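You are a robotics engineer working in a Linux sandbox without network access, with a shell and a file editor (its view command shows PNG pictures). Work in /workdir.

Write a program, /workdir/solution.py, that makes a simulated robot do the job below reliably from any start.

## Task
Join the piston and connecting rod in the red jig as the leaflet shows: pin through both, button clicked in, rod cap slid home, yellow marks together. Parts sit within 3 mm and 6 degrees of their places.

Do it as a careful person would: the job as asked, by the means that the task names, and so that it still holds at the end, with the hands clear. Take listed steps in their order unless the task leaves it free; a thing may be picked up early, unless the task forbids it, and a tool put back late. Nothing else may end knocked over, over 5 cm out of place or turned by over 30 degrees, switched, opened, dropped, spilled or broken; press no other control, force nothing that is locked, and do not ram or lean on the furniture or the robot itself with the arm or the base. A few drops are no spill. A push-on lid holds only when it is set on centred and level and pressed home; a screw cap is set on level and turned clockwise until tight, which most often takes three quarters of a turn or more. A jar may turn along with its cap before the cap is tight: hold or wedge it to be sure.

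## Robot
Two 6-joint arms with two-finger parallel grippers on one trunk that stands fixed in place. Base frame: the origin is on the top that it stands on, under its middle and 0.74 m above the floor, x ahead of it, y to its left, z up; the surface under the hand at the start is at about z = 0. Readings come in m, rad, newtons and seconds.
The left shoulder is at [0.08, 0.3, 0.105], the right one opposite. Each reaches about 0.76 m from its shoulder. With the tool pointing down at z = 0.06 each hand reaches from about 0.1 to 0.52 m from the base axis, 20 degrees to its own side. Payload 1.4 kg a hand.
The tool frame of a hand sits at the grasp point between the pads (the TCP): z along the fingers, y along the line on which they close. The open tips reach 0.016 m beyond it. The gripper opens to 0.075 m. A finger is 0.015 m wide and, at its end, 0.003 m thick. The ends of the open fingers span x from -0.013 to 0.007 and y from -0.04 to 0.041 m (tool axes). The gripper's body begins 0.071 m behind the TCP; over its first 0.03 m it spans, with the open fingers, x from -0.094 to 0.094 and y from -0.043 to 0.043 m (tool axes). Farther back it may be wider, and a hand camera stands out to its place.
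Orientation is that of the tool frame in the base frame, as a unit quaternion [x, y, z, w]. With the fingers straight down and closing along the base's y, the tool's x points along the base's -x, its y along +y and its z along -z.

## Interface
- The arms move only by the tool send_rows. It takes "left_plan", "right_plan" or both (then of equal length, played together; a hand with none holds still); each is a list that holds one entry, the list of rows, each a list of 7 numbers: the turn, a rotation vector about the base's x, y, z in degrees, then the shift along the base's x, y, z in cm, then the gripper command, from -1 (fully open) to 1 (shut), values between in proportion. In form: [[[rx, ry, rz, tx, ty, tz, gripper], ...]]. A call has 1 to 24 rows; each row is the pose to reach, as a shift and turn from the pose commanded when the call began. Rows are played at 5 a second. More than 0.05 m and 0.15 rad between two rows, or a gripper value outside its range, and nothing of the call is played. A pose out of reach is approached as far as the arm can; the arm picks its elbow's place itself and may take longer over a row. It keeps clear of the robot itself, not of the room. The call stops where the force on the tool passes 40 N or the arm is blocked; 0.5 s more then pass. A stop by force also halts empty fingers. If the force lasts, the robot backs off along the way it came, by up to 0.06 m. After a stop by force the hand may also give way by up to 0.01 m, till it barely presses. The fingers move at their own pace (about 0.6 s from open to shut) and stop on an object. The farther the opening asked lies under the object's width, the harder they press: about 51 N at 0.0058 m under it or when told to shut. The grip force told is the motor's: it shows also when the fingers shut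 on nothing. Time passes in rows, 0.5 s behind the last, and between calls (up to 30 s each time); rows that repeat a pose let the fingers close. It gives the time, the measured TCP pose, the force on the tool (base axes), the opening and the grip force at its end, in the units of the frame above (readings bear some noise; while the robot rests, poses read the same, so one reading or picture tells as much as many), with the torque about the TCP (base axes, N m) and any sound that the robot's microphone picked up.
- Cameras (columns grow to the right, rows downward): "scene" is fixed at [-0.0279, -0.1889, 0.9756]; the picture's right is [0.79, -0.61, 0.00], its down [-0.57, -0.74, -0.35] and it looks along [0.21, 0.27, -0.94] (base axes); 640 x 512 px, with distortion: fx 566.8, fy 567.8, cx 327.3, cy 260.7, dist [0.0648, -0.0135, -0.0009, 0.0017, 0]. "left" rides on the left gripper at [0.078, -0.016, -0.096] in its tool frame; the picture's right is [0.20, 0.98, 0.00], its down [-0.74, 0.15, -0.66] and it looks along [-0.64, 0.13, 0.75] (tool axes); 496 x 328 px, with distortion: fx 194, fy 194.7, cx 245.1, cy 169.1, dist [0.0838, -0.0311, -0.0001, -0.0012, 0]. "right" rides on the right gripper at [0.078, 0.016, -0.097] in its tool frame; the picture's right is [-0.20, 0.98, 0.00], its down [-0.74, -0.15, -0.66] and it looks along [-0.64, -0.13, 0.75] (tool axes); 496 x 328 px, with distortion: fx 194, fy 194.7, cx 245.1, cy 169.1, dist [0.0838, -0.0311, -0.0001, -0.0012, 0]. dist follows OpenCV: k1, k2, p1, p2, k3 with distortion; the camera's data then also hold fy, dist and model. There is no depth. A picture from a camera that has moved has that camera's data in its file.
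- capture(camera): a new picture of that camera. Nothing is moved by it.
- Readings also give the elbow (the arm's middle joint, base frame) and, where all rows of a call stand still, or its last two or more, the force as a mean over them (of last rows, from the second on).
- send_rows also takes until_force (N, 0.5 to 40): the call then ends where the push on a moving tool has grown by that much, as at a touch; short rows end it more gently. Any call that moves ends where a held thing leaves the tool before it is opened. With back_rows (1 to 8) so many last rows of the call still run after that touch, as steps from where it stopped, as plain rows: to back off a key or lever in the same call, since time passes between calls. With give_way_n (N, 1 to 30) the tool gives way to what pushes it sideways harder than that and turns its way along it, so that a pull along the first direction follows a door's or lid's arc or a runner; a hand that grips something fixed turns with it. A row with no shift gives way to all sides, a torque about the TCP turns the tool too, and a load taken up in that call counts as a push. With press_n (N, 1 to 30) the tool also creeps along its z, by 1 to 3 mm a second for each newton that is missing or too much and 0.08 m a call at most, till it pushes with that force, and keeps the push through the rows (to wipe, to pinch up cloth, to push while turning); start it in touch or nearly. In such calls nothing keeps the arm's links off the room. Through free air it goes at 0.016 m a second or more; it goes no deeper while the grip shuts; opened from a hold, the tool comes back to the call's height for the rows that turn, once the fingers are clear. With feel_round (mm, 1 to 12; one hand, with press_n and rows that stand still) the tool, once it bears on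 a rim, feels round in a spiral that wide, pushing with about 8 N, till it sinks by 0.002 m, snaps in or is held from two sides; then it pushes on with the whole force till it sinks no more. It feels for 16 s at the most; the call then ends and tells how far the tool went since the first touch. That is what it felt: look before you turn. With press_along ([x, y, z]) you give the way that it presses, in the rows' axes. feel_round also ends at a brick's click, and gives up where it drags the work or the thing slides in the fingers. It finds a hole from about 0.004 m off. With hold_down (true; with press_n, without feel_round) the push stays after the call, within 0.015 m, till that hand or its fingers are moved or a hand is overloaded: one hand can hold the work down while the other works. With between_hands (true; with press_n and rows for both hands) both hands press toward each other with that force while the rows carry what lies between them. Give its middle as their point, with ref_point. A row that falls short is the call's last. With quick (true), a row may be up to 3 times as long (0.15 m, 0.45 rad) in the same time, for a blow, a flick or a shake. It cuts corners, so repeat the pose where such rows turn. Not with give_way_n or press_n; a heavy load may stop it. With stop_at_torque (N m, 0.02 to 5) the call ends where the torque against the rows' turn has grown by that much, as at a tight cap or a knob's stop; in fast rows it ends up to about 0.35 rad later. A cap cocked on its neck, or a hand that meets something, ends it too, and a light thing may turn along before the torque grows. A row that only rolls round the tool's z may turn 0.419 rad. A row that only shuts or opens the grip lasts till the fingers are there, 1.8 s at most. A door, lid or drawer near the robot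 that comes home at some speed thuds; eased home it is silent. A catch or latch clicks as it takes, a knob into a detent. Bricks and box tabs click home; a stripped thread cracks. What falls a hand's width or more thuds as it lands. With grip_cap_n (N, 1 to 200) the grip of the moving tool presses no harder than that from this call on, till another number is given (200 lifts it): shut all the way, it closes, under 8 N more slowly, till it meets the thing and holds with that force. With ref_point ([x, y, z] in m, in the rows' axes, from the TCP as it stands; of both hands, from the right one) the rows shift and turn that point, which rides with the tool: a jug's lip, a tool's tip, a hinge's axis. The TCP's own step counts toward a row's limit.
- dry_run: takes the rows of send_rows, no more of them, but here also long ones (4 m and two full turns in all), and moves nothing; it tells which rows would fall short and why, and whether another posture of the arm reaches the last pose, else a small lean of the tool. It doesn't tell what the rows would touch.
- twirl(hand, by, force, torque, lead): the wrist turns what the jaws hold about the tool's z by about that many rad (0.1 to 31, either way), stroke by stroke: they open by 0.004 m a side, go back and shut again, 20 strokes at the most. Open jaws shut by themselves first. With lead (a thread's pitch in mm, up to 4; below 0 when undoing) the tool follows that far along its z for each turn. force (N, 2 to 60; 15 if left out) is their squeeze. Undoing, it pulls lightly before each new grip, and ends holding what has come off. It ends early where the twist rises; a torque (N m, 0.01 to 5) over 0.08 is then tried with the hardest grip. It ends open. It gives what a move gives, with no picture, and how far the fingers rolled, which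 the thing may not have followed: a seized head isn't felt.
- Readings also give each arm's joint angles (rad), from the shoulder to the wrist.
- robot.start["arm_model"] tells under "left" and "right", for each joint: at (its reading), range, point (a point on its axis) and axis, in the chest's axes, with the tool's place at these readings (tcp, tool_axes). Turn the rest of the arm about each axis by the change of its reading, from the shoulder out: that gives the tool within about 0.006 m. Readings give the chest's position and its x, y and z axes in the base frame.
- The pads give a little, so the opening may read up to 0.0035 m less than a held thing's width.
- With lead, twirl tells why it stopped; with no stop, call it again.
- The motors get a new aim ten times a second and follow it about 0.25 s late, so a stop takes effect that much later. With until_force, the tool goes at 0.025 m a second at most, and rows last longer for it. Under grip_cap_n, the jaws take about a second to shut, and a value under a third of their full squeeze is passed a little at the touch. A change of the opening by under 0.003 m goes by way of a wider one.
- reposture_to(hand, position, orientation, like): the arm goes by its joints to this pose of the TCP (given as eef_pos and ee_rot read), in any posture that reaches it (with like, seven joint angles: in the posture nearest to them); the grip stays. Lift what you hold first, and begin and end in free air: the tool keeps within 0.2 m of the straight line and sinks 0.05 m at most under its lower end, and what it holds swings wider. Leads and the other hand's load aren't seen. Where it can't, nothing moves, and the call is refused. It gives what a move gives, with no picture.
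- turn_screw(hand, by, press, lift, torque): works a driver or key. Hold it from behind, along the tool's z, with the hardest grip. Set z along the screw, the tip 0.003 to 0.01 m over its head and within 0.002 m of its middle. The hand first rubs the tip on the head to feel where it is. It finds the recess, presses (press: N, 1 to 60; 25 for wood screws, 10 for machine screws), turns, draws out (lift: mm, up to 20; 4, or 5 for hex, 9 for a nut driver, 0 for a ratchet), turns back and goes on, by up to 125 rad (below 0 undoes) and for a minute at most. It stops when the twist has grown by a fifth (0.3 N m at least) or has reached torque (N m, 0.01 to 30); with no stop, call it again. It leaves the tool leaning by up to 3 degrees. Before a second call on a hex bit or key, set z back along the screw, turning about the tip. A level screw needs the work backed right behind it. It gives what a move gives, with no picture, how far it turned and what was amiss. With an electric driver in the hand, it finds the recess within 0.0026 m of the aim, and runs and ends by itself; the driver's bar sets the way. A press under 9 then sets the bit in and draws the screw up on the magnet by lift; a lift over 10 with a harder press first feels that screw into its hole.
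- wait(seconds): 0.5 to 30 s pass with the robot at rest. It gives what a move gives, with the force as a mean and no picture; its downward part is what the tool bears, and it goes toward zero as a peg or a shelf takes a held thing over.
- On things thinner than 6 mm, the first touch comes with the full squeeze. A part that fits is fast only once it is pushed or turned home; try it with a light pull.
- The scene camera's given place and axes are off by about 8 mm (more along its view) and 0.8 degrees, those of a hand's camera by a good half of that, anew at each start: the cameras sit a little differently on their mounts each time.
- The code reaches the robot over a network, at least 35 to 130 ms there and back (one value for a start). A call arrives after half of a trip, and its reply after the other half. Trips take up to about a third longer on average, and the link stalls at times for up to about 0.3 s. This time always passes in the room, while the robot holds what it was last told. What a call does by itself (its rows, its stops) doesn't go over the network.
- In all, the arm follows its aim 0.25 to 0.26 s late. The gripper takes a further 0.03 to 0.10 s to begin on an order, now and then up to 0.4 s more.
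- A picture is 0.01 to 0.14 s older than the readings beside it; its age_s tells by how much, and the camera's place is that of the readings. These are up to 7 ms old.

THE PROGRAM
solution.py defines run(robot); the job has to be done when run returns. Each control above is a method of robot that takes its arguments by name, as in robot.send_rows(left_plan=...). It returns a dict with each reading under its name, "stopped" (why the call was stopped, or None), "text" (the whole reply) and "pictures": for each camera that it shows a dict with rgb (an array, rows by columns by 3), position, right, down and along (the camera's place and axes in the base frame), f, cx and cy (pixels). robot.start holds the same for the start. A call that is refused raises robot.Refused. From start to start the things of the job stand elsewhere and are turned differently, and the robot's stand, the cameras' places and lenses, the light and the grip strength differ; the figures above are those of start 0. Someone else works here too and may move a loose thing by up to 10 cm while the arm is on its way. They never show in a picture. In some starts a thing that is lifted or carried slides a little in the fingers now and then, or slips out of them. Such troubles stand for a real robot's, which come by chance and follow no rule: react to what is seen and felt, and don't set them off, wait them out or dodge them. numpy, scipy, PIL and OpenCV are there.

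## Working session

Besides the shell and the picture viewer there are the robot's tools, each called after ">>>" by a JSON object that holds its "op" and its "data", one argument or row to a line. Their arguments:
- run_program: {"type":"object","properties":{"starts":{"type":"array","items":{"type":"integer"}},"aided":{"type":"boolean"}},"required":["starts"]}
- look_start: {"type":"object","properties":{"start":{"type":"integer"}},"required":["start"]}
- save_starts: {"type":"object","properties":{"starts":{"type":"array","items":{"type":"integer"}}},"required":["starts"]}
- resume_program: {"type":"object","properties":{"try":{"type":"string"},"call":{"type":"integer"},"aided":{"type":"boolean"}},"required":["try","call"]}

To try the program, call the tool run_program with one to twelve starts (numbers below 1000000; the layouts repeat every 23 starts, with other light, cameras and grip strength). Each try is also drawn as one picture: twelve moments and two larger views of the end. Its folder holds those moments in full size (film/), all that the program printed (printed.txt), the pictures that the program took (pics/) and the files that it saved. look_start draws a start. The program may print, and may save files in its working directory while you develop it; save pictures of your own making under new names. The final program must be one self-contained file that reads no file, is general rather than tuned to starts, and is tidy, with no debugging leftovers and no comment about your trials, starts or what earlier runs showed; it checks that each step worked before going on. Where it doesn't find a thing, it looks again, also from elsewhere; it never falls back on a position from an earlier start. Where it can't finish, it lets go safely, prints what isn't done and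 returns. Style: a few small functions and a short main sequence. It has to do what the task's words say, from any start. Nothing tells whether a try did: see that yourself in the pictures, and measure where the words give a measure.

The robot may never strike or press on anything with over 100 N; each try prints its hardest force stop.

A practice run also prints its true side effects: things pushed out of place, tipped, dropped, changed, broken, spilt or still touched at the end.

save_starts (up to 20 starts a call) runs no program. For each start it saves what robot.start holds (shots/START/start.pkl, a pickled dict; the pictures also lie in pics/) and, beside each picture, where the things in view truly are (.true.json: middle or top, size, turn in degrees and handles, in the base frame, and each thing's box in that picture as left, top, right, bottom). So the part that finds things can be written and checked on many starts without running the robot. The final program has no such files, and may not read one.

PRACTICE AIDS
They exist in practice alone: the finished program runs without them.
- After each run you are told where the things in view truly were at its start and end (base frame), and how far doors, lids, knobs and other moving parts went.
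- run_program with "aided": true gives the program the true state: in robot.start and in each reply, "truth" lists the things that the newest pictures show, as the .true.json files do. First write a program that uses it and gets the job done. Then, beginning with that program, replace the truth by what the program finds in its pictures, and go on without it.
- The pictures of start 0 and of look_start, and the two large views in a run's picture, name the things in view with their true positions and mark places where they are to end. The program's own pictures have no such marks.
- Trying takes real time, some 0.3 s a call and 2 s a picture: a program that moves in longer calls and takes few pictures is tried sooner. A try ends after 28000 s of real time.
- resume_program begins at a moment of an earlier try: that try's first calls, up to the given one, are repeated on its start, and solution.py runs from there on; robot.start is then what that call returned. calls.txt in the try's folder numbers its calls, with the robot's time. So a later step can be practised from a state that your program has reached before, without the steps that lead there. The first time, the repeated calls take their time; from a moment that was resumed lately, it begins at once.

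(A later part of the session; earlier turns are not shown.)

```bash
cd /workdir/dev; cat p6_arm.py p7_cell.py
```

```text
# ---------------------------------------------------------------- one arm

class Setback(Exception):
    """A move or a step did not work out."""


STIFFNESS = np.array([80, 80, 80, 10, 10, 10.0])
FRICTION = np.array([7, 18, 20, 21, 16, 14]) * 1e-3
SUBSETS = np.array(list(itertools.product((0, 1), repeat=6)))[1:, None]

# How the true joints differ from their readings, as mean and doubt: a fixed offset, a sag under the hand's
# weight and some play for each, then the lean of the arm's foot.
FAULTS = np.array([(0, 0.017)] * 6 + [(0, 0), (0.025, 0.02), (0, 0.025), (0.12, 0.04), (0.11, 0.04), (0.05, 0.05)]
                  + [(-0.002, 0.002)] * 6 + [(0, 0.005)] * 2)
DRIFT = spread(1.2, 0.3)
FOLDED = np.array([0, -0.62, 1.78, 1.35, np.pi / 2, 0])


def reading(reply, name):
    return pose(reply[f"{name}_eef_pos"], Rotation.from_quat(reply[f"{name}_ee_rot"]).as_matrix())


def eased(count):
    return (1 - np.cos(np.linspace(0, np.pi, count + 1)[1:, None])) / 2


class Arm:
    """Drives the soft joints of one arm: each is aimed past its goal by as much as friction holds it back."""

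    def __init__(self, robot, name, belief):
        self.robot, self.name, self.belief, self.side = robot, name, belief, 1 if name == "left" else -1
        self.opening, self.held, self.hold, self.weight = 0.075, None, None, 0.0
        self.snapped, self.finger_fits, self.tried = False, 0, []
        self.read(robot.start)
        self.mount = inv(links(self.side, self.q)[6]) @ View(robot.start["pictures"][name]).T
        self.aim, self.seen_at, self.heading = self.q.copy(), self.q.copy(), np.zeros(6)
        self.friction, self.bias, self.rest = FRICTION.copy(), np.zeros(6), FOLDED
        belief.put(name, FAULTS[:, 0], np.diag(FAULTS[:, 1] ** 2))
        belief.put(f"{name} drift", np.zeros(6), DRIFT)
        belief.put(f"{name} camera", self.mount, spread((3, 3, 7), 0.4, self.mount))

    def read(self, reply):
        """Takes the joints' readings, sharpened by the tool's pose, which is told in finer steps."""
        q, scale = np.array(reply[f"{self.name}_joint angles"])[JOINTS], np.array([6, 6, 6, 1, 1, 1])
        slopes = jacobian(self.side, q) * scale[:, None]
        miss = gap(links(self.side, q)[6], reading(reply, self.name)) * scale
        self.q = q + np.linalg.solve(slopes.T @ slopes + np.eye(6), slopes.T @ miss)
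        self.width = reply[f"{self.name}_gripper_width"]
        self.snapped |= "snap" in str(reply.get("heard"))

    def kinship(self, q):
        """How much of the error that is left over at the last look still holds at q."""
        return np.exp(-np.sum((q - self.seen_at) ** 2) / (2 * 0.35 ** 2))

    def model(self, q):
        """The true pose of the tool at readings q, as a function of the belief."""
        slopes, kinship = jacobian(self.side, q), self.kinship(q)
        reach = -(slopes[:3] + np.cross(slopes[3:].T, -0.1 * links(self.side, q)[6][:3, 2]).T)[2]
        foot, terms = pose((0.06, 0.3 * self.side, 0)), np.array([np.ones(6), reach, self.heading])

        def tool(mean):
            faults = mean[self.name]
            T = links(self.side, q + (faults[:18].reshape(3, 6) * terms).sum(axis=0))[6]
            return moved(foot @ pose(turn=(*faults[18:], 0)) @ inv(foot) @ T, kinship * mean[f"{self.name} drift"])
        return tool

    def tool(self, q=None):
        return self.model(self.q if q is None else q)(self.belief.mean)

    def age_drift(self):
        name, kinship = f"{self.name} drift", self.kinship(self.q)
        slopes = kinship * np.eye(len(self.belief.cov))[self.belief.slots[name]]
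        self.belief.put(name, kinship * self.belief.mean[name], (1 - kinship ** 2) * DRIFT + 0.01 * DRIFT, slopes)
        self.seen_at = self.q.copy()

    def true(self, q):
        return q + self.belief.mean[self.name][:6]

    def readings(self, tools):
        """Roughly the readings for a stack of true tool poses."""
        return joints_for(self.side, tools) - self.belief.mean[self.name][:6]

    def joints(self, T):
        """The readings at which the tool truly has pose T."""
        q = joints_for(self.side, T)
        for _ in range(2):
            if np.isnan(q).any():
                raise Setback("out of reach")
            q = joints_for(self.side, T @ inv(self.tool(q)) @ links(self.side, q)[6])
        if not (slack(q) > 0.03):
            raise Setback("out of reach")
        return q

    def send(self, aims):
        """Plays the aims as rows, with more rows between them where they lie too far apart."""
        tools = [links(self.side, self.aim)[6]]
        for start, end in zip([self.aim, *aims], np.clip(aims, LEAST + 0.04, MOST - 0.04)):
            step = gap(tools[-1], links(self.side, end)[6])
            count = 1 + int(max(np.linalg.norm(step[:3]) / 0.04, np.linalg.norm(step[3:]) / 0.125))
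            tools += list(links(self.side, np.linspace(start, end, count + 1)[1:])[6])
        self.aim = end
        for k in range(0, len(tools) - 1, 24):
            steps = [gap(tools[k], T) for T in tools[k + 1:k + 25]]
            rows = [[*(step[3:] / DEG), *(100 * step[:3]), float(np.clip(1 - self.opening / 0.0375, -1, 1))] for step in steps]
            reply = self.robot.send_rows(**{f"{self.name}_plan": [rows]})
            self.read(reply)
            if reply["stopped"] or any("out of reach" in key for key in reply):
                self.rest_aim()
                raise Setback(f"the {self.name} arm was held up: {reply['stopped'] or 'out of reach'}")

    def rest_aim(self):
        """After a stop it is open what the motors aim at, so they are told anew to stay where they are."""
        self.aim = self.q.copy()
        T = links(self.side, self.q)[6]
        with contextlib.suppress(self.robot.Refused):
            self.read(self.robot.reposture_to(hand=self.name, position=T[:3, 3].tolist(), like=np.insert(self.q, 2, 0).tolist(),
                                              orientation=Rotation.from_matrix(T[:3, :3]).as_quat().tolist()))

    def load(self, q, force=0, point=None):
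        """How far the aim must lie past q for the hand to carry its load and push with a force at a point."""
        slopes = lever(0 * Z if point is None else point - self.tool(q)[:3, 3]) @ jacobian(self.side, q)
        return slopes[:3].T @ (force + self.weight * Z) / STIFFNESS

    def follow(self, path, force=0, learn=False):
        """Moves along a path of readings; a slow move in free air teaches the joints' friction."""
        start, last, aim, aims = self.q, self.q, self.q + self.bias, []
        for q in path:
            going = np.abs(q - last) > 0.0015
            self.heading = np.where(going, np.sign(q - last), self.heading)
            last = np.where(going, q, last)
            aim = np.where(going, q + self.bias + self.friction * self.heading, aim)
            aims.append(aim + self.load(q, force))
        self.send(aims + aims[-1:])
        if learn:
            short = np.where(last != start, last - self.q, 0).clip(-0.012, 0.012)
            self.bias = self.bias + 0.2 * short
            self.friction = np.clip(self.friction + 0.2 * short * self.heading, 0.5 * FRICTION, 2 * FRICTION)

    def sweep(self, postures):
        """Goes through postures on straight lines of the joints, easing into each."""
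        path = [self.q]
        for q in postures:
            path += list(path[-1] + (q - path[-1]) * eased(3 + int(np.abs(q - path[-1]).max() / 0.085)))
        self.follow(path[1:])

    def glide(self, T, speed=0.04, force=None):
        """Goes to a pose on a straight line; a force, be it nil, is given for a move in touch with something."""
        start = self.tool()
        step = gap(start, T)
        count = 3 + int(max(np.linalg.norm(step[:3]) / (0.2 * speed), np.linalg.norm(step[3:]) / 0.06))
        path = [self.joints(moved(start, step * share)) for share in eased(count)]
        self.follow(path, 0 if force is None else force, force is None)

    def settle(self, T, point, within=0.8 * MM, length=0.03, force=None):
        """Nudges as few joints as will do until the tool has pose T, judged at a point; turns count by a length."""
        for _ in range(4):
            weigh = np.diag([1, 1, 0.5, length, length, length]) @ lever(point - self.tool()[:3, 3])
            miss, slopes = weigh @ gap(self.tool(), T), weigh @ jacobian(self.side, self.q) * SUBSETS
            if np.linalg.norm(miss) < within:
                return
            steps = np.linalg.pinv(slopes) @ miss
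            left = np.einsum("ijk,ik->ij", slopes, steps) - miss
            best = np.argmin((left ** 2).sum(axis=1) + 0.0025 ** 2 * (slopes ** 2).sum(axis=(1, 2)))
            self.follow(self.q + steps[best] * eased(4), 0 if force is None else force, force is None)

    def press(self, force, point):
        """Bears on what the hand touches at a point with a growing force, and eases off again."""
        push = self.load(self.q, force, point)
        push = push + self.friction * np.tanh(push / self.friction)
        self.send(self.q + self.bias + push * np.r_[np.linspace(0.2, 1, 7), 1, 1, 1][:, None])
        self.send(np.linspace(self.aim, self.q + self.bias, 4)[1:])

    def grip(self, opening):
        """Opens or shuts the fingers with the arm at ease."""
        self.opening, self.weight = opening, 0.0
        self.send([self.q + self.bias] * 5)


def slack(q):
    """How far the joints are from their ends."""
    return np.nan_to_num(np.minimum(q - LEAST, MOST - q).min(axis=-1), nan=-1)


# ---------------------------------------------------------------- the work cell: what is where, and what is in the way

DOWN = pose(turn=np.diag([-1, 1, -1.0]))


class Cell:
    def __init__(self, robot):
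        self.robot, self.belief = robot, Belief()
        self.arms = [Arm(robot, name, self.belief) for name in ("left", "right")]
        self.known, self.seen, self.views, self.bench, self.clicked = [], set(), [], {}, False
        T = View(robot.start["pictures"]["scene"]).T
        self.belief.put("scene camera", T, spread((6, 6, 14), 0.7, T))

    def other(self, arm):
        return self.arms[arm is self.arms[0]]

    @staticmethod
    def busy(arm):
        return np.abs(arm.q - arm.rest).max() > 0.1

    def holder(self, name):
        return next((arm for arm in self.arms if arm.held == name), None)

    def model(self, name):
        """The pose of a thing in the base frame, as a function of the belief."""
        arm = self.holder(name)
        tool = arm.model(arm.q) if arm else lambda mean: FLAT
        return lambda mean: tool(mean) @ mean[name]

    def where(self, name):
        return self.model(name)(self.belief.mean)

    def forget(self, name):
        if name in self.known:
            self.known.remove(name)
            self.seen.discard(name)

    def bodies(self, without=()):
        """Shapes and poses of the things that are known, and of what stands behind the jig."""
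        bodies = [(KINDS[name].shape, self.where(name)) for name in self.known if name not in without]
        return bodies + [(FIXTURES, FLAT)] + [(BACKDROP, self.where("jig")) for _ in {"jig"} & set(self.known)]

    # ---- seeing

    def look(self, arm=None):
        """Takes a picture with a hand's camera or the scene camera and corrects the belief by it."""
        camera = arm.name if arm else "scene"
        view = View(self.robot.capture(camera=camera)["pictures"][camera])
        view.arm, view.fits, view.finds = arm, {}, {}
        if arm:
            arm.q = joints_for(arm.side, view.T @ inv(arm.mount))
            arm.age_drift()
            view.open[int(view.centre[1] + 0.28 * view.focal[1]):] = 0
        tool = arm.model(arm.q) if arm else lambda mean: FLAT
        view.eye = lambda mean: tool(mean) @ mean[f"{camera} camera"]
        self.frame(view)
        for other in self.arms:
            balls = arm_balls(other.side, other.true(other.q), hand_balls(other.side, other.width))
            view.cover(balls[:10] if other is arm else balls)
        samples = self.bench[camera] = self.bench.get(camera, [])[-9:] + [view.bench_colours()]
        view.balance(np.median(np.vstack(samples + [view.rgb[view.size[1] // 4, ::50]]), axis=0))
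        if arm and arm.finger_fits < 4 and arm.width > 0.074:
            self.fit_fingers(view, tool)
        for name in list(self.known):
            self.track(view, name)
        self.views = self.views[-15:] + [view]
        return view

    def frame(self, view):
        """Gives a view the pose and the screens that are believed now."""
        view.T = view.eye(self.belief.mean)
        view.fingers = [(fingers_shape(round(view.arm.width / MM), True), view.arm.tool())] if view.arm else []
        view.screens = self.bodies() + view.fingers

    def measure(self, view, shape, model, blur, doubt=0, tries=3):
        """Fits a shape where the belief puts it; gives the fit and the call that takes it in."""
        eye = view.T
        guess, slopes = self.belief.linearise(lambda mean: eye @ inv(view.eye(mean)) @ model(mean))
        blur = spread(blur, blur) + swing(eye[:3, 3], guess, 0, 0.05)
        fit = locate(view, shape, guess, slopes @ self.belief.cov @ slopes.T + blur + doubt, tries)

        def accept():
            self.belief.update(slopes, fit.weight, fit.pull, blur)
            self.frame(view)
        return fit, accept

    def fit_fingers(self, view, tool):
        view.screens.pop()
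        fit, accept = self.measure(view, fingers_shape(75, False), tool, 0.4)
        view.fits["fingers"] = fit
        if fit.score > 0.55:
            view.arm.finger_fits += 1
            accept()
        self.frame(view)

    def shifts(self, name):
        """How a thing may have shifted unseen, ever more widely, with the number of fits that it is worth."""
        T = self.belief.mean[name]
        if not self.holder(name):
            return [(resting_doubt(name, T, 4, 5), 3)] * (name in PARTS)
        slip = swing(PAD, T, (4, 0.4, 4), (1.5, 7, 1.5)) + spread(0, (0, 0, 6 * (name == "cap")), T)
        return [(slip, 3), (4 * slip, 10)]

    def track(self, view, name):
        """Corrects the belief by how a known thing looks in a view, allowing for a part having shifted."""
        kind, T, arm = KINDS[name], self.where(name), self.holder(name)
        line = Outline(view, kind.shape, T, 100)
        least = 0.2 if name in self.seen else 0.45
        if len(line.index) < max(15, least * line.whole) or kind.shape.radius * view.scale(T[:3, 3]) < 9:
            return
        fit, accept = self.measure(view, kind.shape, self.model(name), kind.blur)
        frame, shifted = np.kron(np.eye(2), arm.tool()[:3, :3] if arm else np.eye(3)), 0
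        for shift, tries in self.shifts(name):
            if fit.score < kind.sure + 0.15 or fit.surprise > 12:
                wider = self.measure(view, kind.shape, self.model(name), kind.blur, frame @ shift @ frame.T, tries)
                if wider[0].score > max(fit.score + 0.08 * (fit.surprise < 12) - 0.02, kind.sure + 0.05):
                    (fit, accept), shifted = wider, shift
        self.belief.loosen(name, shifted)
        view.fits[name] = fit
        if self.sees(view, name):
            self.seen.add(name)
            accept()

    def adopt(self, view, name, T, doubt):
        """Takes a thing to be about at T if the view bears it out."""
        self.belief.put(name, T, doubt)
        self.known.append(name)
        self.track(view, name)
        if not self.sees(view, name):
            self.forget(name)
        return name in self.known

    @staticmethod
    def sees(view, name):
        fit = view.fits.get(name)
        return bool(fit) and fit.score - 0.005 * fit.surprise * (name in PARTS) > KINDS[name].sure

    # ---- keeping clear

    def floor(self):
        """The height under which something unknown may stand."""
        return 0.04 if "piston" in self.known else 0.07

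    def clearance(self, balls, without=()):
        """The free distance around each of a stack of balls, up to 4 cm."""
        centres, room = balls[..., :3], balls[..., 3] + 0.04
        for shape, T in self.bodies(without):
            near = np.linalg.norm(centres - carry(T, shape.middle), axis=-1) < shape.radius + room
            room[near] = np.minimum(room[near], shape.distance(carry(inv(T), centres[near])))
        return room - balls[..., 3]

    def room(self, arm, q, width=None, without=(), floor=0.0):
        """The least free distance around an arm and what it holds, for each of a stack of postures."""
        in_hand = hand_balls(arm.side, arm.width if width is None else width)
        if width is None and arm.held:
            in_hand = np.vstack([in_hand, place_balls(self.belief.mean[arm.held], part_balls(arm.held))])
        balls = arm_balls(arm.side, arm.true(q), in_hand)
        trunk, balls = balls[..., :8, :], balls[..., 4:, :]
        room = np.minimum(balls[..., 2] - balls[..., 3] - floor, self.clearance(balls, (arm.held, *without)))
        other = self.other(arm)
        other = arm_balls(other.side, other.rest, hand_balls(other.side, 0.075)[-17::2]) + (0, 0, 0, 0.02)
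        return np.minimum.reduce([room.min(axis=-1), apart(balls[..., 16:, :], trunk), apart(balls, other)])

    def travel(self, arm, goal, without=()):
        """Takes an arm to a posture on a way that keeps well clear of everything."""
        def cost(vias):
            ends = [np.broadcast_to(q, (len(vias), 1, 6)) for q in (arm.q, goal)]
            corners = np.concatenate([ends[0], vias, ends[1]], axis=1)
            lengths = np.linalg.norm(np.diff(corners, axis=1) * (1, 1, 1, 0.5, 0.5, 0.3), axis=2)
            path = np.linspace(corners[:, :-1], corners[:, 1:], 12, axis=2)
            room = self.room(arm, path, None, without, self.floor())
            tight = np.maximum(0.03 - room, 0) ** 2 + 0.01 * (slack(path) < 0.02)
            return (lengths * (1 + 8000 * tight.mean(axis=2))).sum(axis=1), lengths.sum(axis=1)

        best = np.linspace(arm.q, goal, 4)[1:3]
        (least,), (length,) = cost(best[None])
        postures = [goal]
        if least > 1.15 * length + 0.05:
            for width in (0.5, 0.4, 0.3, 0.2, 0.15, 0.1, 0.06):
                vias = best + width * (DICE.normal(size=(24, 1, 6)) + DICE.normal(size=(24, 2, 6))) * (0.7, 0.5, 0.5, 0.6, 0.4, 0.4)
                vias = np.clip(vias, LEAST + 0.1, MOST - 0.1)
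                costs = cost(vias)[0]
                if costs.min() < least:
                    least, best = costs.min(), vias[costs.argmin()]
                    postures = [*best, goal]
        corners = np.array([arm.q, *postures])
        room = self.room(arm, np.linspace(corners[:-1], corners[1:], 25, axis=1).reshape(-1, 6), None, without)
        if room.min() < min(room[0], room[-1], 0.008) - 0.004:
            raise Setback(f"no clear way for the {arm.name} arm")
        arm.sweep(postures)

    def use(self, arm):
        """Parks the other arm."""
        if self.busy(self.other(arm)):
            self.travel(self.other(arm), self.other(arm).rest)
        return arm

    def choose_rests(self):
        """Picks for each arm a folded posture well away from the jig."""
        for arm in self.arms:
            postures = np.array([(turn, *FOLDED[1:]) for turn in np.linspace(-1.6, 1.6, 17)])
            tools = links(arm.side, postures)[6][:, :3, 3]
            away = np.minimum(np.linalg.norm((tools - carry(self.where("jig"), (0.07, 0, 0)))[:, :2], axis=1), 0.42)
            room = np.minimum(self.room(arm, postures), 0.04)
            arm.rest = postures[np.argmax(away + 12 * room - 0.03 * np.abs(postures[:, 0]))]

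    def look_at(self, point, distance, arms=None, slant=0):
        """Brings a hand's camera to a fresh viewpoint of a point, slanted by about so many degrees, and looks."""
        options = []
        for arm, farther in itertools.product(arms or [arm for arm in self.arms if not arm.held], (0, 0.035, 0.08)):
            bearing = np.arctan2(point[1] - 0.3 * arm.side, point[0] - 0.06)
            leans = np.array(list(itertools.product((0, 12, 24, 36, 50), (-25, 0, 25), range(-90, 91, 30)))) * DEG
            tools = turns(2, bearing) @ turns(1, -leans[:, 0]) @ turns(0, leans[:, 1]) @ DOWN @ turns(2, leans[:, 2])
            cameras = tools @ self.belief.mean[f"{arm.name} camera"]
            sights = cameras[:, :3, :3] @ unit((0, -0.42, 1))
            eyes = point - (distance + farther) * sights
            tools[:, :3, 3] = eyes - cameras[:, :3, 3]
            postures = arm.readings(tools)
            fit = slack(postures) > 0.1
            fit[fit] = self.room(arm, postures[fit], floor=self.floor()) > 0.02
            stale = sum(np.exp(-np.sum((eyes - view.T[:3, 3]) ** 2, axis=1) / 0.07 ** 2) for view in self.views[-8:])
            costs = 3 * np.abs(np.cos(slant * DEG) + sights[:, 2]) + stale + 8 * farther
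            costs += 0.2 * np.linalg.norm(postures - arm.q, axis=1)
            for shape, T in self.bodies(PARTS):
                costs += 2 * shape.hides(carry(inv(T), point + 0.01 * Z), carry(inv(T), eyes))
            costs += 0.4 * self.busy(self.other(arm))
            options += [(costs[k], arm, postures[k]) for k in np.flatnonzero(fit)]
        for _, arm, q in sorted(options, key=lambda option: option[0])[:3]:
            with contextlib.suppress(Setback):
                self.travel(self.use(arm), q)
                return self.look(arm)
        return None

    def close_up(self, name, T, slant=0):
        shape = KINDS[name].shape
        return self.look_at(carry(T, shape.middle), 0.17 + 0.5 * shape.radius, slant=slant)

    def inspect(self, name, slant=0):
        """Looks at a known thing from a fresh viewpoint; tells whether it is seen where it is believed."""
        view = self.close_up(name, self.where(name), slant)
        return bool(view) and self.sees(view, name)


def apart(balls, others):
    a, b = balls.astype(np.float32), np.swapaxes(others, -1, -2).astype(np.float32)
    squares = (a[..., :3] ** 2).sum(axis=-1)[..., None] + (b[..., :3, :] ** 2).sum(axis=-2)[..., None, :]
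    return (np.sqrt(np.abs(squares - 2 * a[..., :3] @ b[..., :3, :])) - a[..., 3:] - b[..., 3:, :]).min(axis=(-1, -2))
```

```bash
cd /workdir/dev; cat p8_find.py p9_plan.py
```

```text
# ---------------------------------------------------------------- finding things

# Where the furniture stands from the jig, and the doubt about it (mm, degrees).
FURNITURE = {"cradle": ((-215, 25, 0), (25, 8, 0.3), 1.5), "sockets": ((360, -8, 0), (25, 8, 0.3), 1.5),
             "leaflet": ((70, 225, 0), (110, 30, 0.3), 7)}


def first_views(cell):
    """Pictures in which to seek the jig: with the folded arms turned this way and that, then from the hands."""
    for turn in (0, 0.9):
        for arm in cell.arms:
            arm.rest = np.r_[turn, FOLDED[1:]]
            arm.sweep([arm.rest])
        yield cell.look()
    for arm in cell.arms:
        arm.rest = FOLDED
    for arm, y in itertools.product(cell.arms, (0.1, 0, 0.2)):
        yield cell.look_at(np.array([0.24, y * arm.side, 0]), 0.28, [arm])


def find_jig(cell):
    shape = KINDS["jig"].shape
    for view in filter(None, first_views(cell)):
        for rough in search(view, "jig", blobs(view, KINDS["jig"], 0.28 * X, 0.36, 3))[:2]:
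            doubt = spread((8, 8, 1), (0.1, 0.1, 2)) + swing(view.T[:3, 3], rough.T, 8, 2.5 if view.arm else 0.7)
            starts = [laid(rough.T, 0) @ pose((x, 0, 0)) for x in np.linspace(-0.05, 0.05, 15)]
            fit = max((Fit(view, shape, T, doubt, T, (7, 5, 3, 2, 1.5)) for T in starts), key=merit_of)
            if min(fit.shown, fit.score) > 0.5 and cell.adopt(view, "jig", laid(fit.T, 0), spread((25, 25, 0.2), (0.05, 0.05, 2))):
                return view
    raise Setback("the red jig is nowhere to be seen")


def survey(cell):
    """Folds the arms, finds the furniture and lets each hand's camera learn its errors on the jig."""
    view = find_jig(cell)
    for name, (place, shift, yaw) in FURNITURE.items():
        T = cell.where("jig") @ pose(np.array(place) * MM)
        cell.belief.put(name, T, spread(shift, (0.1, 0.1, yaw), T))
        cell.known.append(name)
        cell.track(view, name)
    cell.choose_rests()
    for arm in cell.arms:
        for along in (0.07, 0.07 - 0.1 * arm.side, 0.07 + 0.05 * arm.side):
            cell.look_at(carry(cell.where("jig"), (along, 0, 0.03)), 0.25, [arm])


def stands_free(cell, name, T):
    points = carry(T, KINDS[name].shape.at[::5])
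    depth = np.min([shape.distance(carry(inv(B), points)) for shape, B in cell.bodies()], axis=0)
    return np.mean(depth < -2 * MM) < 0.12


def sightings(cell, name, tried):
    """Where the recent pictures may show a part, other than at the places tried; the likeliest first."""
    kind, fits = KINDS[name], []
    for view in cell.views[::-1]:
        if name not in view.finds:
            view.screens = cell.bodies() + view.fingers
            view.finds[name] = search(view, name, blobs(view, kind, carry(cell.where("jig"), (0.07, 0, 0)), 0.6, 4))
        fits += [fit for fit in view.finds[name] if fit.merit > kind.sure - 0.15 and stands_free(cell, name, fit.T)
                 and all(np.linalg.norm(fit.T[:3, 3] - place) > 0.03 for place in tried)]
        if any(fit.merit > kind.sure + 0.15 for fit in fits):
            break
    places = np.array([fit.T[:3, 3] for fit in fits])

    def support(fit):
        return fit.merit + 0.02 * min(np.sum(np.linalg.norm(places - fit.T[:3, 3], axis=1) < 0.02), 8)
    return sorted(fits, key=support, reverse=True)


def confirm(cell, name, T):
    """Looks closely for a part on the bench about at T, from as many sides as it takes to tell how it rests."""
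    kind, views, rivals = KINDS[name], [], []

    def merit(rival, view):
        doubt = resting_doubt(name, rival.T, 2, 3) + swing(view.T[:3, 3], rival.T, 1.5, 0.4)
        return locate(view, kind.shape, rival.T, doubt, 2).merit * kind.allowances[rival.way]

    for slant in (0, 40, 30, 20):
        view = cell.close_up(name, T, slant)
        if not view:
            break
        views.append(view)
        pixels = [view.project(kind.spot(T)), *blobs(view, kind, carry(T, kind.shape.middle), 0.05 + kind.shape.radius, 2)]
        rivals = rivals[:3] + [fit for fit in search(view, name, pixels, True) if stands_free(cell, name, fit.T)][:5]
        if not rivals:
            break
        merits = np.array([[merit(rival, view) for view in views] for rival in rivals])
        order = np.argsort(-merits.mean(axis=1))
        rivals, merits = [rivals[k] for k in order], merits[order]
        T = rivals[0].T
        if merits[0].max() < kind.sure - 0.15 + 0.05 * len(views):
            break
        lead = min([(merits[0] - row).sum() for row, rival in zip(merits, rivals) if rival.way != rivals[0].way], default=1)
        if np.sum(merits[0] > kind.sure) > 1 and (lead > 0.12 or len(views) > 3):
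            if cell.adopt(view, name, T, resting_doubt(name, T, 4, 4)):
                return True
    return False


def find(cell, name):
    """Finds a part in the recent pictures, or else in new ones of where these show the least of the bench."""
    grid = carry(cell.where("jig"), box(np.arange(-0.45, 0.6, 0.03), np.arange(-0.3, 0.23, 0.03), [0.012]))
    reach = np.hypot(grid[:, 0] - 0.06, np.abs(grid[:, 1]) - 0.3)
    grid = grid[(reach > 0.08) & (reach < 0.54) & (cell.clearance(np.c_[grid, 0 * reach]) > 5 * MM)]
    near = np.exp(-np.sum((grid[:, None] - grid) ** 2, axis=2) / 0.09 ** 2)
    open_to_doubt, tried, long_shots = np.ones(len(grid)), [], 0
    for looked in range(16):
        while fits := sightings(cell, name, tried):
            if fits[0].merit < KINDS[name].sure and (long_shots := long_shots + 1) > 1 + looked // 2:
                long_shots -= 1
                break
            tried.append(fits[0].T[:3, 3])
            if confirm(cell, name, fits[0].T):
                return
        tried = tried if looked != 8 else []
        shown = [view.shows(grid) * ramp(np.array([view.scale(p) for p in grid]), 350, 900) for view in cell.views]
        spot = np.argmax(near @ (open_to_doubt * np.prod(1 - 0.8 * np.array(shown), axis=0)))
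        open_to_doubt *= 1 - 0.8 * near[spot]
        cell.look_at(grid[spot], 0.24)
    raise Setback(f"the {name} is nowhere to be seen")


def overlook(cell):
    """Looks with the scene camera while both arms are out of the way."""
    for arm in cell.arms:
        cell.use(arm)
    cell.look()


def relocate(cell, name):
    """Finds a part anew that is not quite where it was believed to be."""
    T = cell.where(name)
    cell.forget(name)
    cell.views = []
    if carry(T, KINDS[name].shape.points)[:, 2].min() > 8 * MM:
        for slant in (10, 35):
            view = cell.close_up(name, T, slant)
            fit = view and locate(view, KINDS[name].shape, T, spread(7, 10), 20)
            if fit and fit.score > KINDS[name].sure + 0.05 and cell.adopt(view, name, fit.T, spread(3, 4)):
                if cell.inspect(name, 25):
                    return
                cell.forget(name)
    if not confirm(cell, name, moved(T, -Z * carry(T, KINDS[name].shape.points)[:, 2].min())):
        overlook(cell)
        find(cell, name)


def verify(cell, name):
    """Makes sure by a fresh look where a part is."""
    if name not in cell.belief.mean:
        find(cell, name)
    elif not (name in cell.known and (cell.inspect(name) or cell.inspect(name, 30))):
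        relocate(cell, name)


# ---------------------------------------------------------------- taking hold

HOVER = 0.05
WEIGHTS = {"piston": 3.0, "rod": 4.0, "pin": 0.7, "button": 0.4, "cap": 1.0}


def grasps(site, closing, width, leans, cost=0.0):
    """Tool poses in a part's frame, with width and cost, that close on a site (mm); leans count from -z, or else x."""
    for way, lean in itertools.product((closing, -closing), leans):
        ahead = carry(spin(closing, lean), X if closing[2] else -Z)
        axes = np.array([np.cross(way, ahead), way, ahead]).T
        yield pose(np.array(site) * MM - axes @ PAD, axes), width * MM, cost


def aligned(choices, axis, share, value):
    """Shifts grasps of a flat part along an axis until a share of the fingers' breadth on it lies under a value (mm)."""
    z = np.linspace(-20, 16, 37)
    outline = np.vstack([np.c_[x, 0 * z, z] for x in finger_section(z)[:2]]) * MM
    for grip, width, cost in choices:
        points = carry(grip, outline)
        along = points[points[:, 2] < 9 * MM] @ axis
        yield moved(grip, axis * (value * MM - along.min() - share * np.ptp(along))), width, cost


def unhindered(name, *choices):
    """Those grasps in which nothing wider comes between the fingers, even if they are a little off."""
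    for grip, width, cost in itertools.chain(*choices):
        x, y, z = carry(inv(grip), KINDS[name].shape.at).T / MM
        low, high, _ = finger_section(z)
        if np.abs(y[(z < 18) & (x > low - 2) & (x < high + 2)]).max() * MM < width / 2 + 1.5 * MM:
            yield grip, width, cost


UPRIGHT = range(-40, 41, 10)
GRASPS = {
    "piston": [*unhindered("piston", grasps((-5.6, 0, 17), X, 43.6, UPRIGHT),
                           *(grasps((-2.6, 30 * s, 0), X, 49.6, range(-40 * s, -141 * s, -10 * s), 1) for s in (1, -1)),
                           *(grasps((1, 26 * s, 0), Z, 50.8, range(-35 * s, -66 * s, -10 * s), 1) for s in (1, -1)))],
    "rod": [*aligned(grasps((85, 0, -1), Y, 22, UPRIGHT), X, 1, 96.5)],
    "pin": [*grasps((0, 0, 15), Y, 18.8, around(10)), *grasps((0, 0, 3), Y, 18.8, around(10), 0.3)],
    "button": [*grasps((0, 0, 4), Y, 23, around(10)), *grasps((0, 0, 0), Y, 23, range(100, 261, 10), 0.3)],
    "cap": [row for s in (1, -1) for row in aligned(grasps((10.25, 0, 1.5), X, 20.5, UPRIGHT), s * Y, 0, 25.5)],
}
SLIDING_GRASPS = {"rod": GRASPS["rod"], "cap": [*aligned(grasps((25, 0, 0), X, 11.8, UPRIGHT), Y, 0.5, 0)]}

# How a part may be set down between two grasps: the attitude in which it comes to rest, and others that tip into it.
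PARKINGS = {"piston": [[FLAT], [spin(X, 90)], [spin(X, -90)]], "pin": [[FLAT], [spin(Y, 90)]],
            "button": [[FLAT, spin(Y, 20)], [spin(Y, 90), spin(Y, 105)]]}


def twins(name, T):
    """The poses that a part's symmetry makes the same as T, as far as they can matter to a grasp."""
    if name not in ("pin", "button"):
        return T[None]
    ends = [T, T @ spin(X, 180)] if name == "pin" else [T]
    if abs(T[2, 2]) > 0.95:
        return np.array([max(ends, key=lambda end: end[2, 2]) @ spin(Z, yaw) for yaw in around(20)])
    return np.array([end @ pose(turn=np.arctan2(-end[2, 1], -end[2, 0]) * Z) for end in ends])


def tightness(margin):
    return np.where(margin > -2 * MM, (np.maximum(6 * MM - margin, 0) / (3 * MM)) ** 2, np.inf)


def strain(arm, tools):
    """What it costs an arm to come down to each of a stack of tool poses, if nothing but the bench is in the way."""
    costs = np.full(tools.shape[:-2], np.inf)
    fit = (tools[..., 2, 2] < -0.55) & (np.abs(tools[..., 2, 1]) < 0.3)
    fit[fit] = slack(arm.readings(tools[fit])) > 0.1
    tools, balls = tools[fit], hand_balls(arm.side, 0.04)
    postures = arm.readings(tools)
    free = np.minimum(slack(postures), slack(arm.readings(raised(tools, HOVER))))
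    lowest = (tools[:, 2, :3] @ balls[:, :3].T - balls[:, 3]).min(axis=1, initial=1) + tools[:, 2, 3]
    lean = np.arccos(-tools[:, 2, 2].clip(-1, 1)) / (35 * DEG)
    stretch = np.maximum(np.linalg.norm(tools[:, :2, 3] - (0.06, 0.3 * arm.side), axis=1) - 0.38, 0) / 0.08
    again = sum(1.5 * np.exp(-np.sum((postures - q) ** 2, axis=1) / 0.3 ** 2) for q in arm.tried)
    costs[fit] = np.where((free > 0.1) & (lowest > 0), 0.5 * (lean ** 2 + lean ** 4 + stretch ** 2) + again
                          + tightness(lowest + 3 * MM) + (np.maximum(0.3 - free, 0) / 0.15) ** 2, np.inf)
    return costs


def crowding(cell, arm, name, tools, widths):
    """What the things around add to the cost of some tool poses, and how wide the fingers had best be open there."""
    costs, openings = np.zeros(len(tools)), np.zeros(len(tools))
    for width in np.unique(widths):
        rows = widths == width
        postures = arm.readings(np.array([raised(tools[rows], height) for height in (0, 0.015, HOVER)]))
        spare = np.array([max(18 * MM, 0.47 * width), 12 * MM, 7 * MM])
        each = np.array([tightness(cell.room(arm, postures, width + more, [name], -1).min(axis=0)) for more in spare])
        each += np.array([[0], [0.3], [1.2]])
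        costs[rows], openings[rows] = each.min(axis=0), width + spare[each.argmin(axis=0)]
    return costs, openings


class Holds:
    """The cost of each grasp by each arm for each of a stack of poses of a part."""

    def __init__(self, cell, name, poses, choices=None):
        self.cell, self.name, self.poses, self.checked = cell, name, poses, set()
        self.grips, self.widths, extra = map(np.array, zip(*(choices or GRASPS[name])))
        self.costs = np.hstack([strain(arm, poses[:, None] @ self.grips) + extra for arm in cell.arms])
        self.openings = np.zeros_like(self.costs)

    def check(self, rows):
        """Adds the cost of crowding to some rows; tells whether they all had it already."""
        rows = set(rows) - self.checked
        for row, (k, arm) in itertools.product(rows, enumerate(self.cell.arms)):
            usable = np.flatnonzero(np.isfinite(self.costs[row].reshape(2, -1)[k]))
            more, openings = crowding(self.cell, arm, self.name, self.poses[row] @ self.grips[usable], self.widths[usable])
            self.costs[row, usable + k * len(self.grips)] += more
            self.openings[row, usable + k * len(self.grips)] = openings
        self.checked |= rows
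        return not rows

    def hold(self, row, column):
        k, grip = divmod(column, len(self.grips))
        return Hold(self.cell.arms[k], self.poses[row], self.grips[grip], self.widths[grip], self.openings[row, column])


Hold = collections.namedtuple("Hold", "arm pose grip width opening")


def parkings(cell, name):
    """Poses on free spots of the bench, a number for the rest that each leads to, and whether it is that rest."""
    shape, poses, states, final = KINDS[name].shape, [], [], []
    spots = carry(cell.where("jig"), box(np.arange(-0.3, 0.5, 0.085), (-0.16, -0.11, 0.11, 0.16), [0])) * (1, 1, 0)
    for k, attitudes in enumerate(PARKINGS.get(name, [[FLAT]])):
        upright = len(twins(name, attitudes[0])) > 2
        for (n, spot), attitude, yaw in itertools.product(enumerate(spots), attitudes, around(30)):
            T = resting(shape, [attitude], [yaw])[0]
            poses.append(moved(T, spot - carry(T, shape.middle) * (1, 1, 0)))
            states.append(((k * 100 + n) * 360 + yaw * (not upright)))
            final.append(attitude is attitudes[0])
    poses = np.array(poses)
    free = cell.clearance(place_balls(poses, part_balls(name)), [name]).min(axis=1) > 0.015
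    return poses[free], np.unique(np.array(states)[free], return_inverse=True)[1], np.array(final)[free]


def route(holds, states, final):
    """The cheapest chain of grasps from the last state but one to the last, as (row, column, row) and its cost."""
    placing = holds.costs * np.where(states == states.max(), 2, 1)[:, None] + 0.5 * ~final[:, None]
    picking = np.where(final[:, None], holds.costs, np.inf)
    to_go = np.r_[np.full(states.max(), np.inf), 0]
    for _ in range(5):
        onward = placing + to_go[states][:, None]
        totals = picking + onward.min(axis=0) + 2.5
        np.minimum.at(to_go, states, totals.min(axis=1))
    state, chain = states.max() - 1, []
    while np.isfinite(to_go[state]) and state != states.max() and len(chain) < 5:
        row, column = np.unravel_index(np.where((states == state)[:, None], totals, np.inf).argmin(), totals.shape)
        chain.append((row, column, onward[:, column].argmin()))
        state = states[chain[-1][2]]
    return chain, to_go[-2]


def plan(cell, name, goal):
    """The next grasp on a part's way to a goal, the hold with which it ends, and whether that is at the goal."""
    starts, goals = twins(name, cell.where(name)), twins(name, goal)
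    for direct in (True, False):
        poses, states, final = (np.zeros((0, 4, 4)), np.zeros(0, int), np.zeros(0, bool)) if direct else parkings(cell, name)
        states = np.r_[states, np.repeat(states.max(initial=-1) + np.array([1, 2]), (len(starts), len(goals)))]
        final = np.r_[final, np.ones(len(starts) + len(goals), bool)]
        holds = Holds(cell, name, np.vstack([poses, starts, goals]))
        chain, cost = route(holds, states, final)
        while not holds.check(row for link in chain for row in link[::2]):
            chain, cost = route(holds, states, final)
        if chain and (cost < 6 or not direct):
            start, column, end = chain[0]
            return holds.hold(start, column), holds.hold(end, column), len(chain) == 1
    raise Setback(f"no way to grasp the {name}")
```

```bash
cd /workdir/dev; cat p9y_hand.py p9z_job.py
```

```text
# ---------------------------------------------------------------- moving parts

def rise(arm, height=HOVER):
    """Lifts a hand straight up, as far as it reaches."""
    for T in (raised(arm.tool(), share * height) for share in (1, 0.7, 0.4)):
        if slack(arm.readings(T)) > 0.08:
            return arm.glide(T, 0.05)


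def take(cell, name, hold):
    """Brings the fingers round a part and shuts them."""
    arm, twin = cell.use(hold.arm), inv(cell.where(name)) @ hold.pose
    cell.belief.derive(name, lambda mean: mean[name] @ twin, np.zeros((6, 6)))
    arm.opening = 0.075
    arm.tried.append(arm.readings(hold.pose @ hold.grip))
    cell.travel(arm, arm.joints(raised(cell.where(name) @ hold.grip, HOVER)))
    if not cell.sees(cell.look(arm), name):
        verify(cell, name)
        raise Setback(f"the {name} is not under the hand")
    arm.opening, T = hold.opening, cell.where(name) @ hold.grip
    arm.glide(raised(T, 0.035))
    arm.glide(T, 0.03)
    arm.settle(T, carry(T, PAD), 1.3 * MM)
    arm.grip(0)
    if not -4.5 * MM < arm.width - hold.width < 2 * MM:
        arm.grip(hold.opening)
        raise Setback(f"the fingers missed the {name}")
    tool, pads = arm.model(arm.q), pose(PAD)

    def in_hand(mean):
        slip = gap(pads, inv(tool(mean)) @ mean[name] @ hold.grip @ pads) * (1, 0, 1, 0, 1, 0)
        return moved(pads, slip) @ inv(hold.grip @ pads)
    cell.belief.derive(name, in_hand, swing(PAD, inv(hold.grip), (0.8, 0.4, 0.6), (1, 1.5, 1))
                       + spread(0, (0, 0, 4 * (name == "cap")), inv(hold.grip)))
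    arm.held, arm.hold = name, hold


class Carrier:
    """A hand that brings a part, or else its fingertips, to a goal. Offsets are in mm along the jig's axes."""

    def __init__(self, cell, hold, goal, feature=(0, 0, 0)):
        self.cell, self.arm, self.name, self.hold = cell, hold.arm, hold.arm.held, hold
        self.goal, self.twin, self.feature = goal, inv(goal()) @ hold.pose, np.array(feature) * MM
        self.arm.snapped = False

    def in_hand(self):
        return self.cell.belief.mean[self.name] if self.name else inv(self.hold.grip)

    def target(self, offset):
        return moved(self.goal() @ self.twin, self.cell.where("jig")[:3, :3] @ offset * MM)

    def tool(self, offset):
        return self.target(offset) @ inv(self.in_hand())

    def point(self):
        return carry(self.arm.tool() @ self.in_hand(), self.feature)

    def offset(self):
        return (self.point() - carry(self.target((0, 0, 0)), self.feature)) @ self.cell.where("jig")[:3, :3] / MM

    def look(self):
        """Tells whether the part is seen in the fingers."""
        return self.cell.sees(self.cell.look(self.arm), self.name)

    def arrive(self):
        """Lifts the part and carries it over the goal."""
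        self.arm.weight = WEIGHTS[self.name]
        rise(self.arm)
        seen = self.look()
        self.cell.travel(self.arm, self.arm.joints(self.tool((0, 0, HOVER / MM))))
        return self.look() or seen

    def line_up(self, offset, within=0.8, length=0.03, force=None):
        """Goes to an offset, looks, and corrects."""
        self.go(offset, force)
        self.look()
        self.arm.settle(self.tool(offset), carry(self.target(offset), self.feature), within * MM, length, self.push(force))

    def push(self, force):
        return None if force is None else self.cell.where("jig")[:3, :3] @ force

    def go(self, offset, force=None):
        self.arm.glide(self.tool(offset), 0.025, self.push(force))
        return self.offset()

    def lower(self, above, depth, spots, within=0.8):
        """Pecks at spots round the goal until the part goes down to within a depth of it."""
        for k, (x, y) in enumerate(spots):
            self.line_up((x, y, above), within)
            if self.go((x, y, -3), (0, 0, 0))[2] < depth + 0.3 * k:
                return
        raise Setback(f"the {self.name} does not go down into its place")

    def press(self, force):
        self.arm.press(self.push(force), self.point())
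        return self.offset()

    def let_go(self, flat=None):
        """Opens the fingers and lifts the hand; the part is taken to lie flat at a height if one is given."""
        model = self.cell.model(self.name)
        self.cell.belief.derive(self.name, lambda mean: model(mean) if flat is None else laid(model(mean), flat),
                                spread((1, 1, 0.5), (0.7, 0.7, 1)))
        self.arm.held = None
        self.arm.grip(self.hold.opening)
        rise(self.arm)
        self.arm.opening = 0.075


def set_down(cell, hold):
    """Puts the part in a hand down on the bench, and looks how it came to rest."""
    hand = Carrier(cell, hold, lambda: hold.pose)
    hand.arrive()
    hand.go((0, 0, 6))
    hand.go((0, 0, -2), (0, 0, -1))
    hand.let_go()
    relocate(cell, hand.name)


def fetch(cell, name, goal, feature=(0, 0, 0)):
    """Brings a part over its goal, by way of the bench if no single grasp will do."""
    verify(cell, name)
    for _ in range(5):
        start, end, direct = plan(cell, name, goal())
        take(cell, name, start)
        if direct:
            hand = Carrier(cell, end, goal, feature)
            if not hand.arrive():
                raise Setback(f"the {name} does not sit in the fingers as it should")
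            return hand
        set_down(cell, end)
    raise Setback(f"the {name} cannot be brought into a good grasp")


def take_to_slide(cell, name, goal):
    """Grasps a part where it lies on the jig in a way that also suits the end of its slide."""
    holds = Holds(cell, name, np.array([cell.where(name), goal()]), SLIDING_GRASPS[name])
    holds.check((0, 1))
    costs = holds.costs.sum(axis=0)
    if not np.isfinite(costs.min()):
        raise Setback(f"no way to slide the {name}")
    take(cell, name, holds.hold(0, costs.argmin()))
    hand = Carrier(cell, holds.hold(1, costs.argmin()), goal)
    hand.look()
    return hand


def fingertips_on(cell, name, top, opening):
    """Sets the fingertips on a part that stands in the bore, so many mm above its middle."""
    def goal():
        return pose(cell.where(name)[:3, 3] + top * MM * Z)

    holds = Holds(cell, name, twins("button", goal()), [*grasps((0, 0, 5), Y, 0, range(-30, 31, 10))])
    holds.check(range(len(holds.poses)))
    if not np.isfinite(holds.costs.min()):
        raise Setback(f"no way to press on the {name}")
    hand = Carrier(cell, holds.hold(*np.unravel_index(holds.costs.argmin(), holds.costs.shape)), goal)
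    arm = cell.use(hand.arm)
    arm.tried.append(arm.readings(hand.tool((0, 0, 0))))
    cell.travel(arm, arm.joints(hand.tool((0, 0, HOVER / MM))))
    hand.look()
    arm.opening = opening
    hand.line_up((0, 0, 9), 1.2)
    hand.go((0, 0, -2), (0, 0, -1))
    return hand


def free_hands(cell):
    """After a setback: lets go of what lies on something, puts back what is in the air, and lifts the hands."""
    for arm in cell.arms:
        name, hold = arm.held, arm.hold
        if name:
            arm.send([arm.aim] * 3)
        if name and arm.width < 0.4 * hold.width:
            print(f"To report: the {name} slipped from the fingers and was dropped.")
            cell.belief.derive(name, cell.model(name), spread(10, 10))
            arm.held, arm.weight = None, 0.0
            rise(arm)
            relocate(cell, name)
        elif name and arm.weight:
            set_down(cell, hold)
        elif name:
            Carrier(cell, hold, lambda: hold.pose).let_go()
        elif cell.room(arm, arm.q, floor=cell.floor()) < 0.015:
            rise(arm)
        arm.opening = 0.075


# ---------------------------------------------------------------- the job

# In mm: the height of the parts' middle plane on the jig, the seated piston's place along the jig,
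# the rod from its eye to its split face, and the seated button above the middle of the bore.
LEVEL, SEAT, ROD_LENGTH, BUTTON_SEAT = 51.0, -28.2, 139.1, 29.4
PECKS = ((0, 0), (0, 0), (1.5, 0), (-1.5, 0), (0, 1.5), (0, -1.5))


def on_jig(cell, x):
    return cell.where("jig") @ pose((x * MM, 0, LEVEL * MM))


def bore(cell, z=0):
    return pose(cell.where("piston")[:3, 3] + z * MM * Z, cell.where("jig")[:3, :3])


def along_rod(cell, x):
    return laid(cell.where("rod") @ pose((x * MM, 0, 0)), cell.where("rod")[2, 3])


def lies_at(cell, name, goal, shift, turn):
    """Whether a part is known to lie within so many mm and degrees of a goal, along and about its axes."""
    if name not in cell.known:
        return False
    T = inv(goal) @ cell.where(name)
    tilt = min(angle(twin[:3, 2], Z) for twin in twins(name, T)) if name in ("pin", "button") else rotvec(T[:3, :3]) / DEG
    return np.all(np.abs(T[:3, 3]) < np.array(shift) * MM) and np.all(np.abs(tilt) < turn)


def piston_seated(cell):
    return lies_at(cell, "piston", on_jig(cell, SEAT), (3, 2, 2.5), (2, 2, 4))


def rod_laid(cell):
    return lies_at(cell, "rod", on_jig(cell, 0), (45, 8, 2.5), (4, 2, 5))


def rod_home(cell):
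    return rod_laid(cell) and lies_at(cell, "rod", bore(cell), (2, 1.3, 2.5), 4)


def pin_entered(cell):
    return "piston" in cell.known and lies_at(cell, "pin", bore(cell), (4, 4, 46), 10)


def pin_home(cell):
    return pin_entered(cell) and lies_at(cell, "pin", bore(cell), 4, 10)


def button_entered(cell):
    return pin_home(cell) and lies_at(cell, "button", bore(cell, BUTTON_SEAT + 1), (2.2, 2.2, 3.5), 14)


def cap_laid(cell):
    return rod_laid(cell) and lies_at(cell, "cap", along_rod(cell, ROD_LENGTH + 28), (35, 6, 2.5), (3.2, 7, 10))


def cap_home(cell):
    return rod_laid(cell) and lies_at(cell, "cap", along_rod(cell, ROD_LENGTH - 0.6), (1.6, 2, 2.5), (6, 6, 1.7))


def seat_piston(cell):
    hand = fetch(cell, "piston", lambda: on_jig(cell, SEAT))
    hand.line_up((0, 0, 32), 1.2)
    hand.lower(13, 1.8, ((0, 0), (-1, 0), (0, 1.2), (0, -1.2), (1.2, 0), (-2.2, 0)))
    hand.go((-4, 0, -2), (-1, 0, -2))
    hand.look()
    hand.let_go(LEVEL * MM)
    verify(cell, "piston")
    cell.inspect("piston", 35)


def lay(cell, name, goal, feature):
    hand = fetch(cell, name, goal, feature)
    hand.lower(12, 2.2, ((0, 0), (0, 2), (0, -2), (0, 0)), 1)
    hand.let_go(LEVEL * MM)
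    verify(cell, name)


def lay_rod(cell):
    lay(cell, "rod", lambda: on_jig(cell, 20), (130, 0, 0))


def slide_rod(cell):
    hand, drag = take_to_slide(cell, "rod", lambda: bore(cell)), np.array([-2.5, 0, 0])
    if hand.offset()[0] > 25:
        hand.line_up((33, 0, 0), 1, 0.06, drag)
    for _ in range(3):
        hand.line_up((12, 0, 0), 0.8, 0.06, drag * np.sign(hand.offset()[0] - 12))
        hand.go((-5, 0, 0), drag)
        hand.look()
        if np.all(np.abs(hand.offset()[:2]) < (2, 0.9)):
            break
    if hand.offset()[0] > 15:
        hand.go((45, 0, 0), -drag)
    hand.let_go(LEVEL * MM)
    verify(cell, "rod")
    verify(cell, "piston")


def look_for_pin(cell):
    """Sees whether the pin stands out of the bore, or else shows its bright end in it."""
    cell.forget("pin")
    for slant in (20, 0, 0):
        view = cell.look_at(bore(cell, 28)[:3, 3], 0.17, slant=slant)
        if not view or not cell.sees(view, "piston"):
            continue
        fit = max((locate(view, KINDS["pin"].shape, bore(cell, z), spread((1, 1, 4), 2)) for z in range(10, 46, 7)), key=merit_of)
        if fit.score > 0.55 and cell.adopt(view, "pin", fit.T, spread(1.5, 2)):
            return
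        end, boss = (view.project(carry(bore(cell, z), level(arc(radius), 0) * MM))[None] for radius, z in ((6.7, 23), (13.5, 28)))
        if np.median(sample(view.colour, end)[..., 2]) > 0.55 * np.median(sample(view.colour, boss)[..., 2]):
            cell.belief.derive("pin", lambda mean: mean["piston"], spread(0.1, 0.1))
            cell.known.append("pin")
            return


def insert_pin(cell):
    hand = fetch(cell, "pin", lambda: bore(cell, 30), (0, 0, -24))
    hand.lower(28, 15, PECKS)
    if hand.offset()[2] > 2:
        hand.press((0, 0, -6))
    hand.let_go()
    look_for_pin(cell)


def push_pin(cell):
    hand = fingertips_on(cell, "pin", 24, 9 * MM)
    hand.go((0, 0, (bore(cell, 1)[2, 3] - cell.where("pin")[2, 3]) / MM), (0, 0, -4))
    hand.press((0, 0, -12))
    rise(hand.arm)
    hand.arm.opening = 0.075
    look_for_pin(cell)


def click(hand, forces):
    """Presses ever harder until the button is heard to snap in."""
    for force in forces:
        if not hand.arm.snapped:
            hand.press((0, 0, -force))
    hand.cell.clicked = hand.arm.snapped


def insert_button(cell):
    hand = fetch(cell, "button", lambda: bore(cell, BUTTON_SEAT + 0.6), (0, 0, -7.5))
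    hand.lower(10, 3.5, PECKS)
    click(hand, [7])
    hand.let_go()
    verify(cell, "button")


def push_button(cell):
    hand = fingertips_on(cell, "button", 7.3, 0)
    click(hand, (8, 16, 28))
    rise(hand.arm)
    hand.arm.opening = 0.075
    verify(cell, "button")


def lay_cap(cell):
    lay(cell, "cap", lambda: along_rod(cell, ROD_LENGTH + 48), (0, 0, 0))


def slide_cap(cell):
    hand = take_to_slide(cell, "cap", lambda: along_rod(cell, ROD_LENGTH))
    if hand.offset()[0] > 27:
        hand.line_up((37, 0, 3), 0.7, force=(0, 0, 1))
        hand.go((35, 0, -1), (0, 0, -0.5))
        for side in (0, 1, -1, 1, -1):
            if hand.go((23, 4 * side, -1), (-1.5, 1.5 * side, -1))[0] < 28:
                break
    if hand.offset()[0] < 28:
        hand.go((-3, 0, 0), (-2, 0, 0))
        hand.press((-8, 0, -1))
        hand.press((-14, 0, -1))
        hand.look()
    else:
        hand.go((42, 0, 0), (1, 0, 0))
    hand.let_go(LEVEL * MM)
    verify(cell, "cap")


def next_step(cell):
    """The step that the parts call for as they lie now, or None when the job is done."""
    if not (pin_home(cell) or cell.clicked):
        rod_inside = "piston" in cell.known and lies_at(cell, "rod", bore(cell), (30, 20, 5), 10)
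        if not (piston_seated(cell) or rod_inside):
            return seat_piston
        if not (rod_laid(cell) or rod_inside):
            return lay_rod
        if not rod_home(cell):
            return slide_rod
        return push_pin if pin_entered(cell) else insert_pin
    if not cell.clicked:
        return push_button if button_entered(cell) else insert_button
    if not cap_home(cell):
        return slide_cap if cap_laid(cell) else lay_cap
    return None


def attempt(cell, step):
    """Does a step; after a setback, frees the hands for the next."""
    for action in (step, free_hands, free_hands, free_hands):
        try:
            return action(cell)
        except (Setback, cell.robot.Refused) as trouble:
            print(f"Setback: {trouble}.")


def find_parts(cell):
    overlook(cell)
    for name in ("rod", "piston", "cap", "button", "pin"):
        with contextlib.suppress(Setback):
            find(cell, name)


def assemble(cell):
    tries = collections.Counter()
    while (step := next_step(cell)) and tries[step] < 7:
        tries[step] += 1
        attempt(cell, step)
        if next_step(cell) is not step:
            for arm in cell.arms:
                arm.tried = []


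def retire(cell):
    for arm in cell.arms:
        cell.use(arm)


def run(robot):
    cell = Cell(robot)
    attempt(cell, survey)
    if "jig" in cell.known:
        attempt(cell, find_parts)
        assemble(cell)
        attempt(cell, retire)
    for text, done in (("piston in the cradle", piston_seated), ("pin through piston and rod", pin_home),
                       ("button clicked in", lambda cell: cell.clicked), ("cap slid home", cap_home)):
        print(f"{text}: {'done' if 'jig' in cell.known and done(cell) else 'NOT done'}")
```

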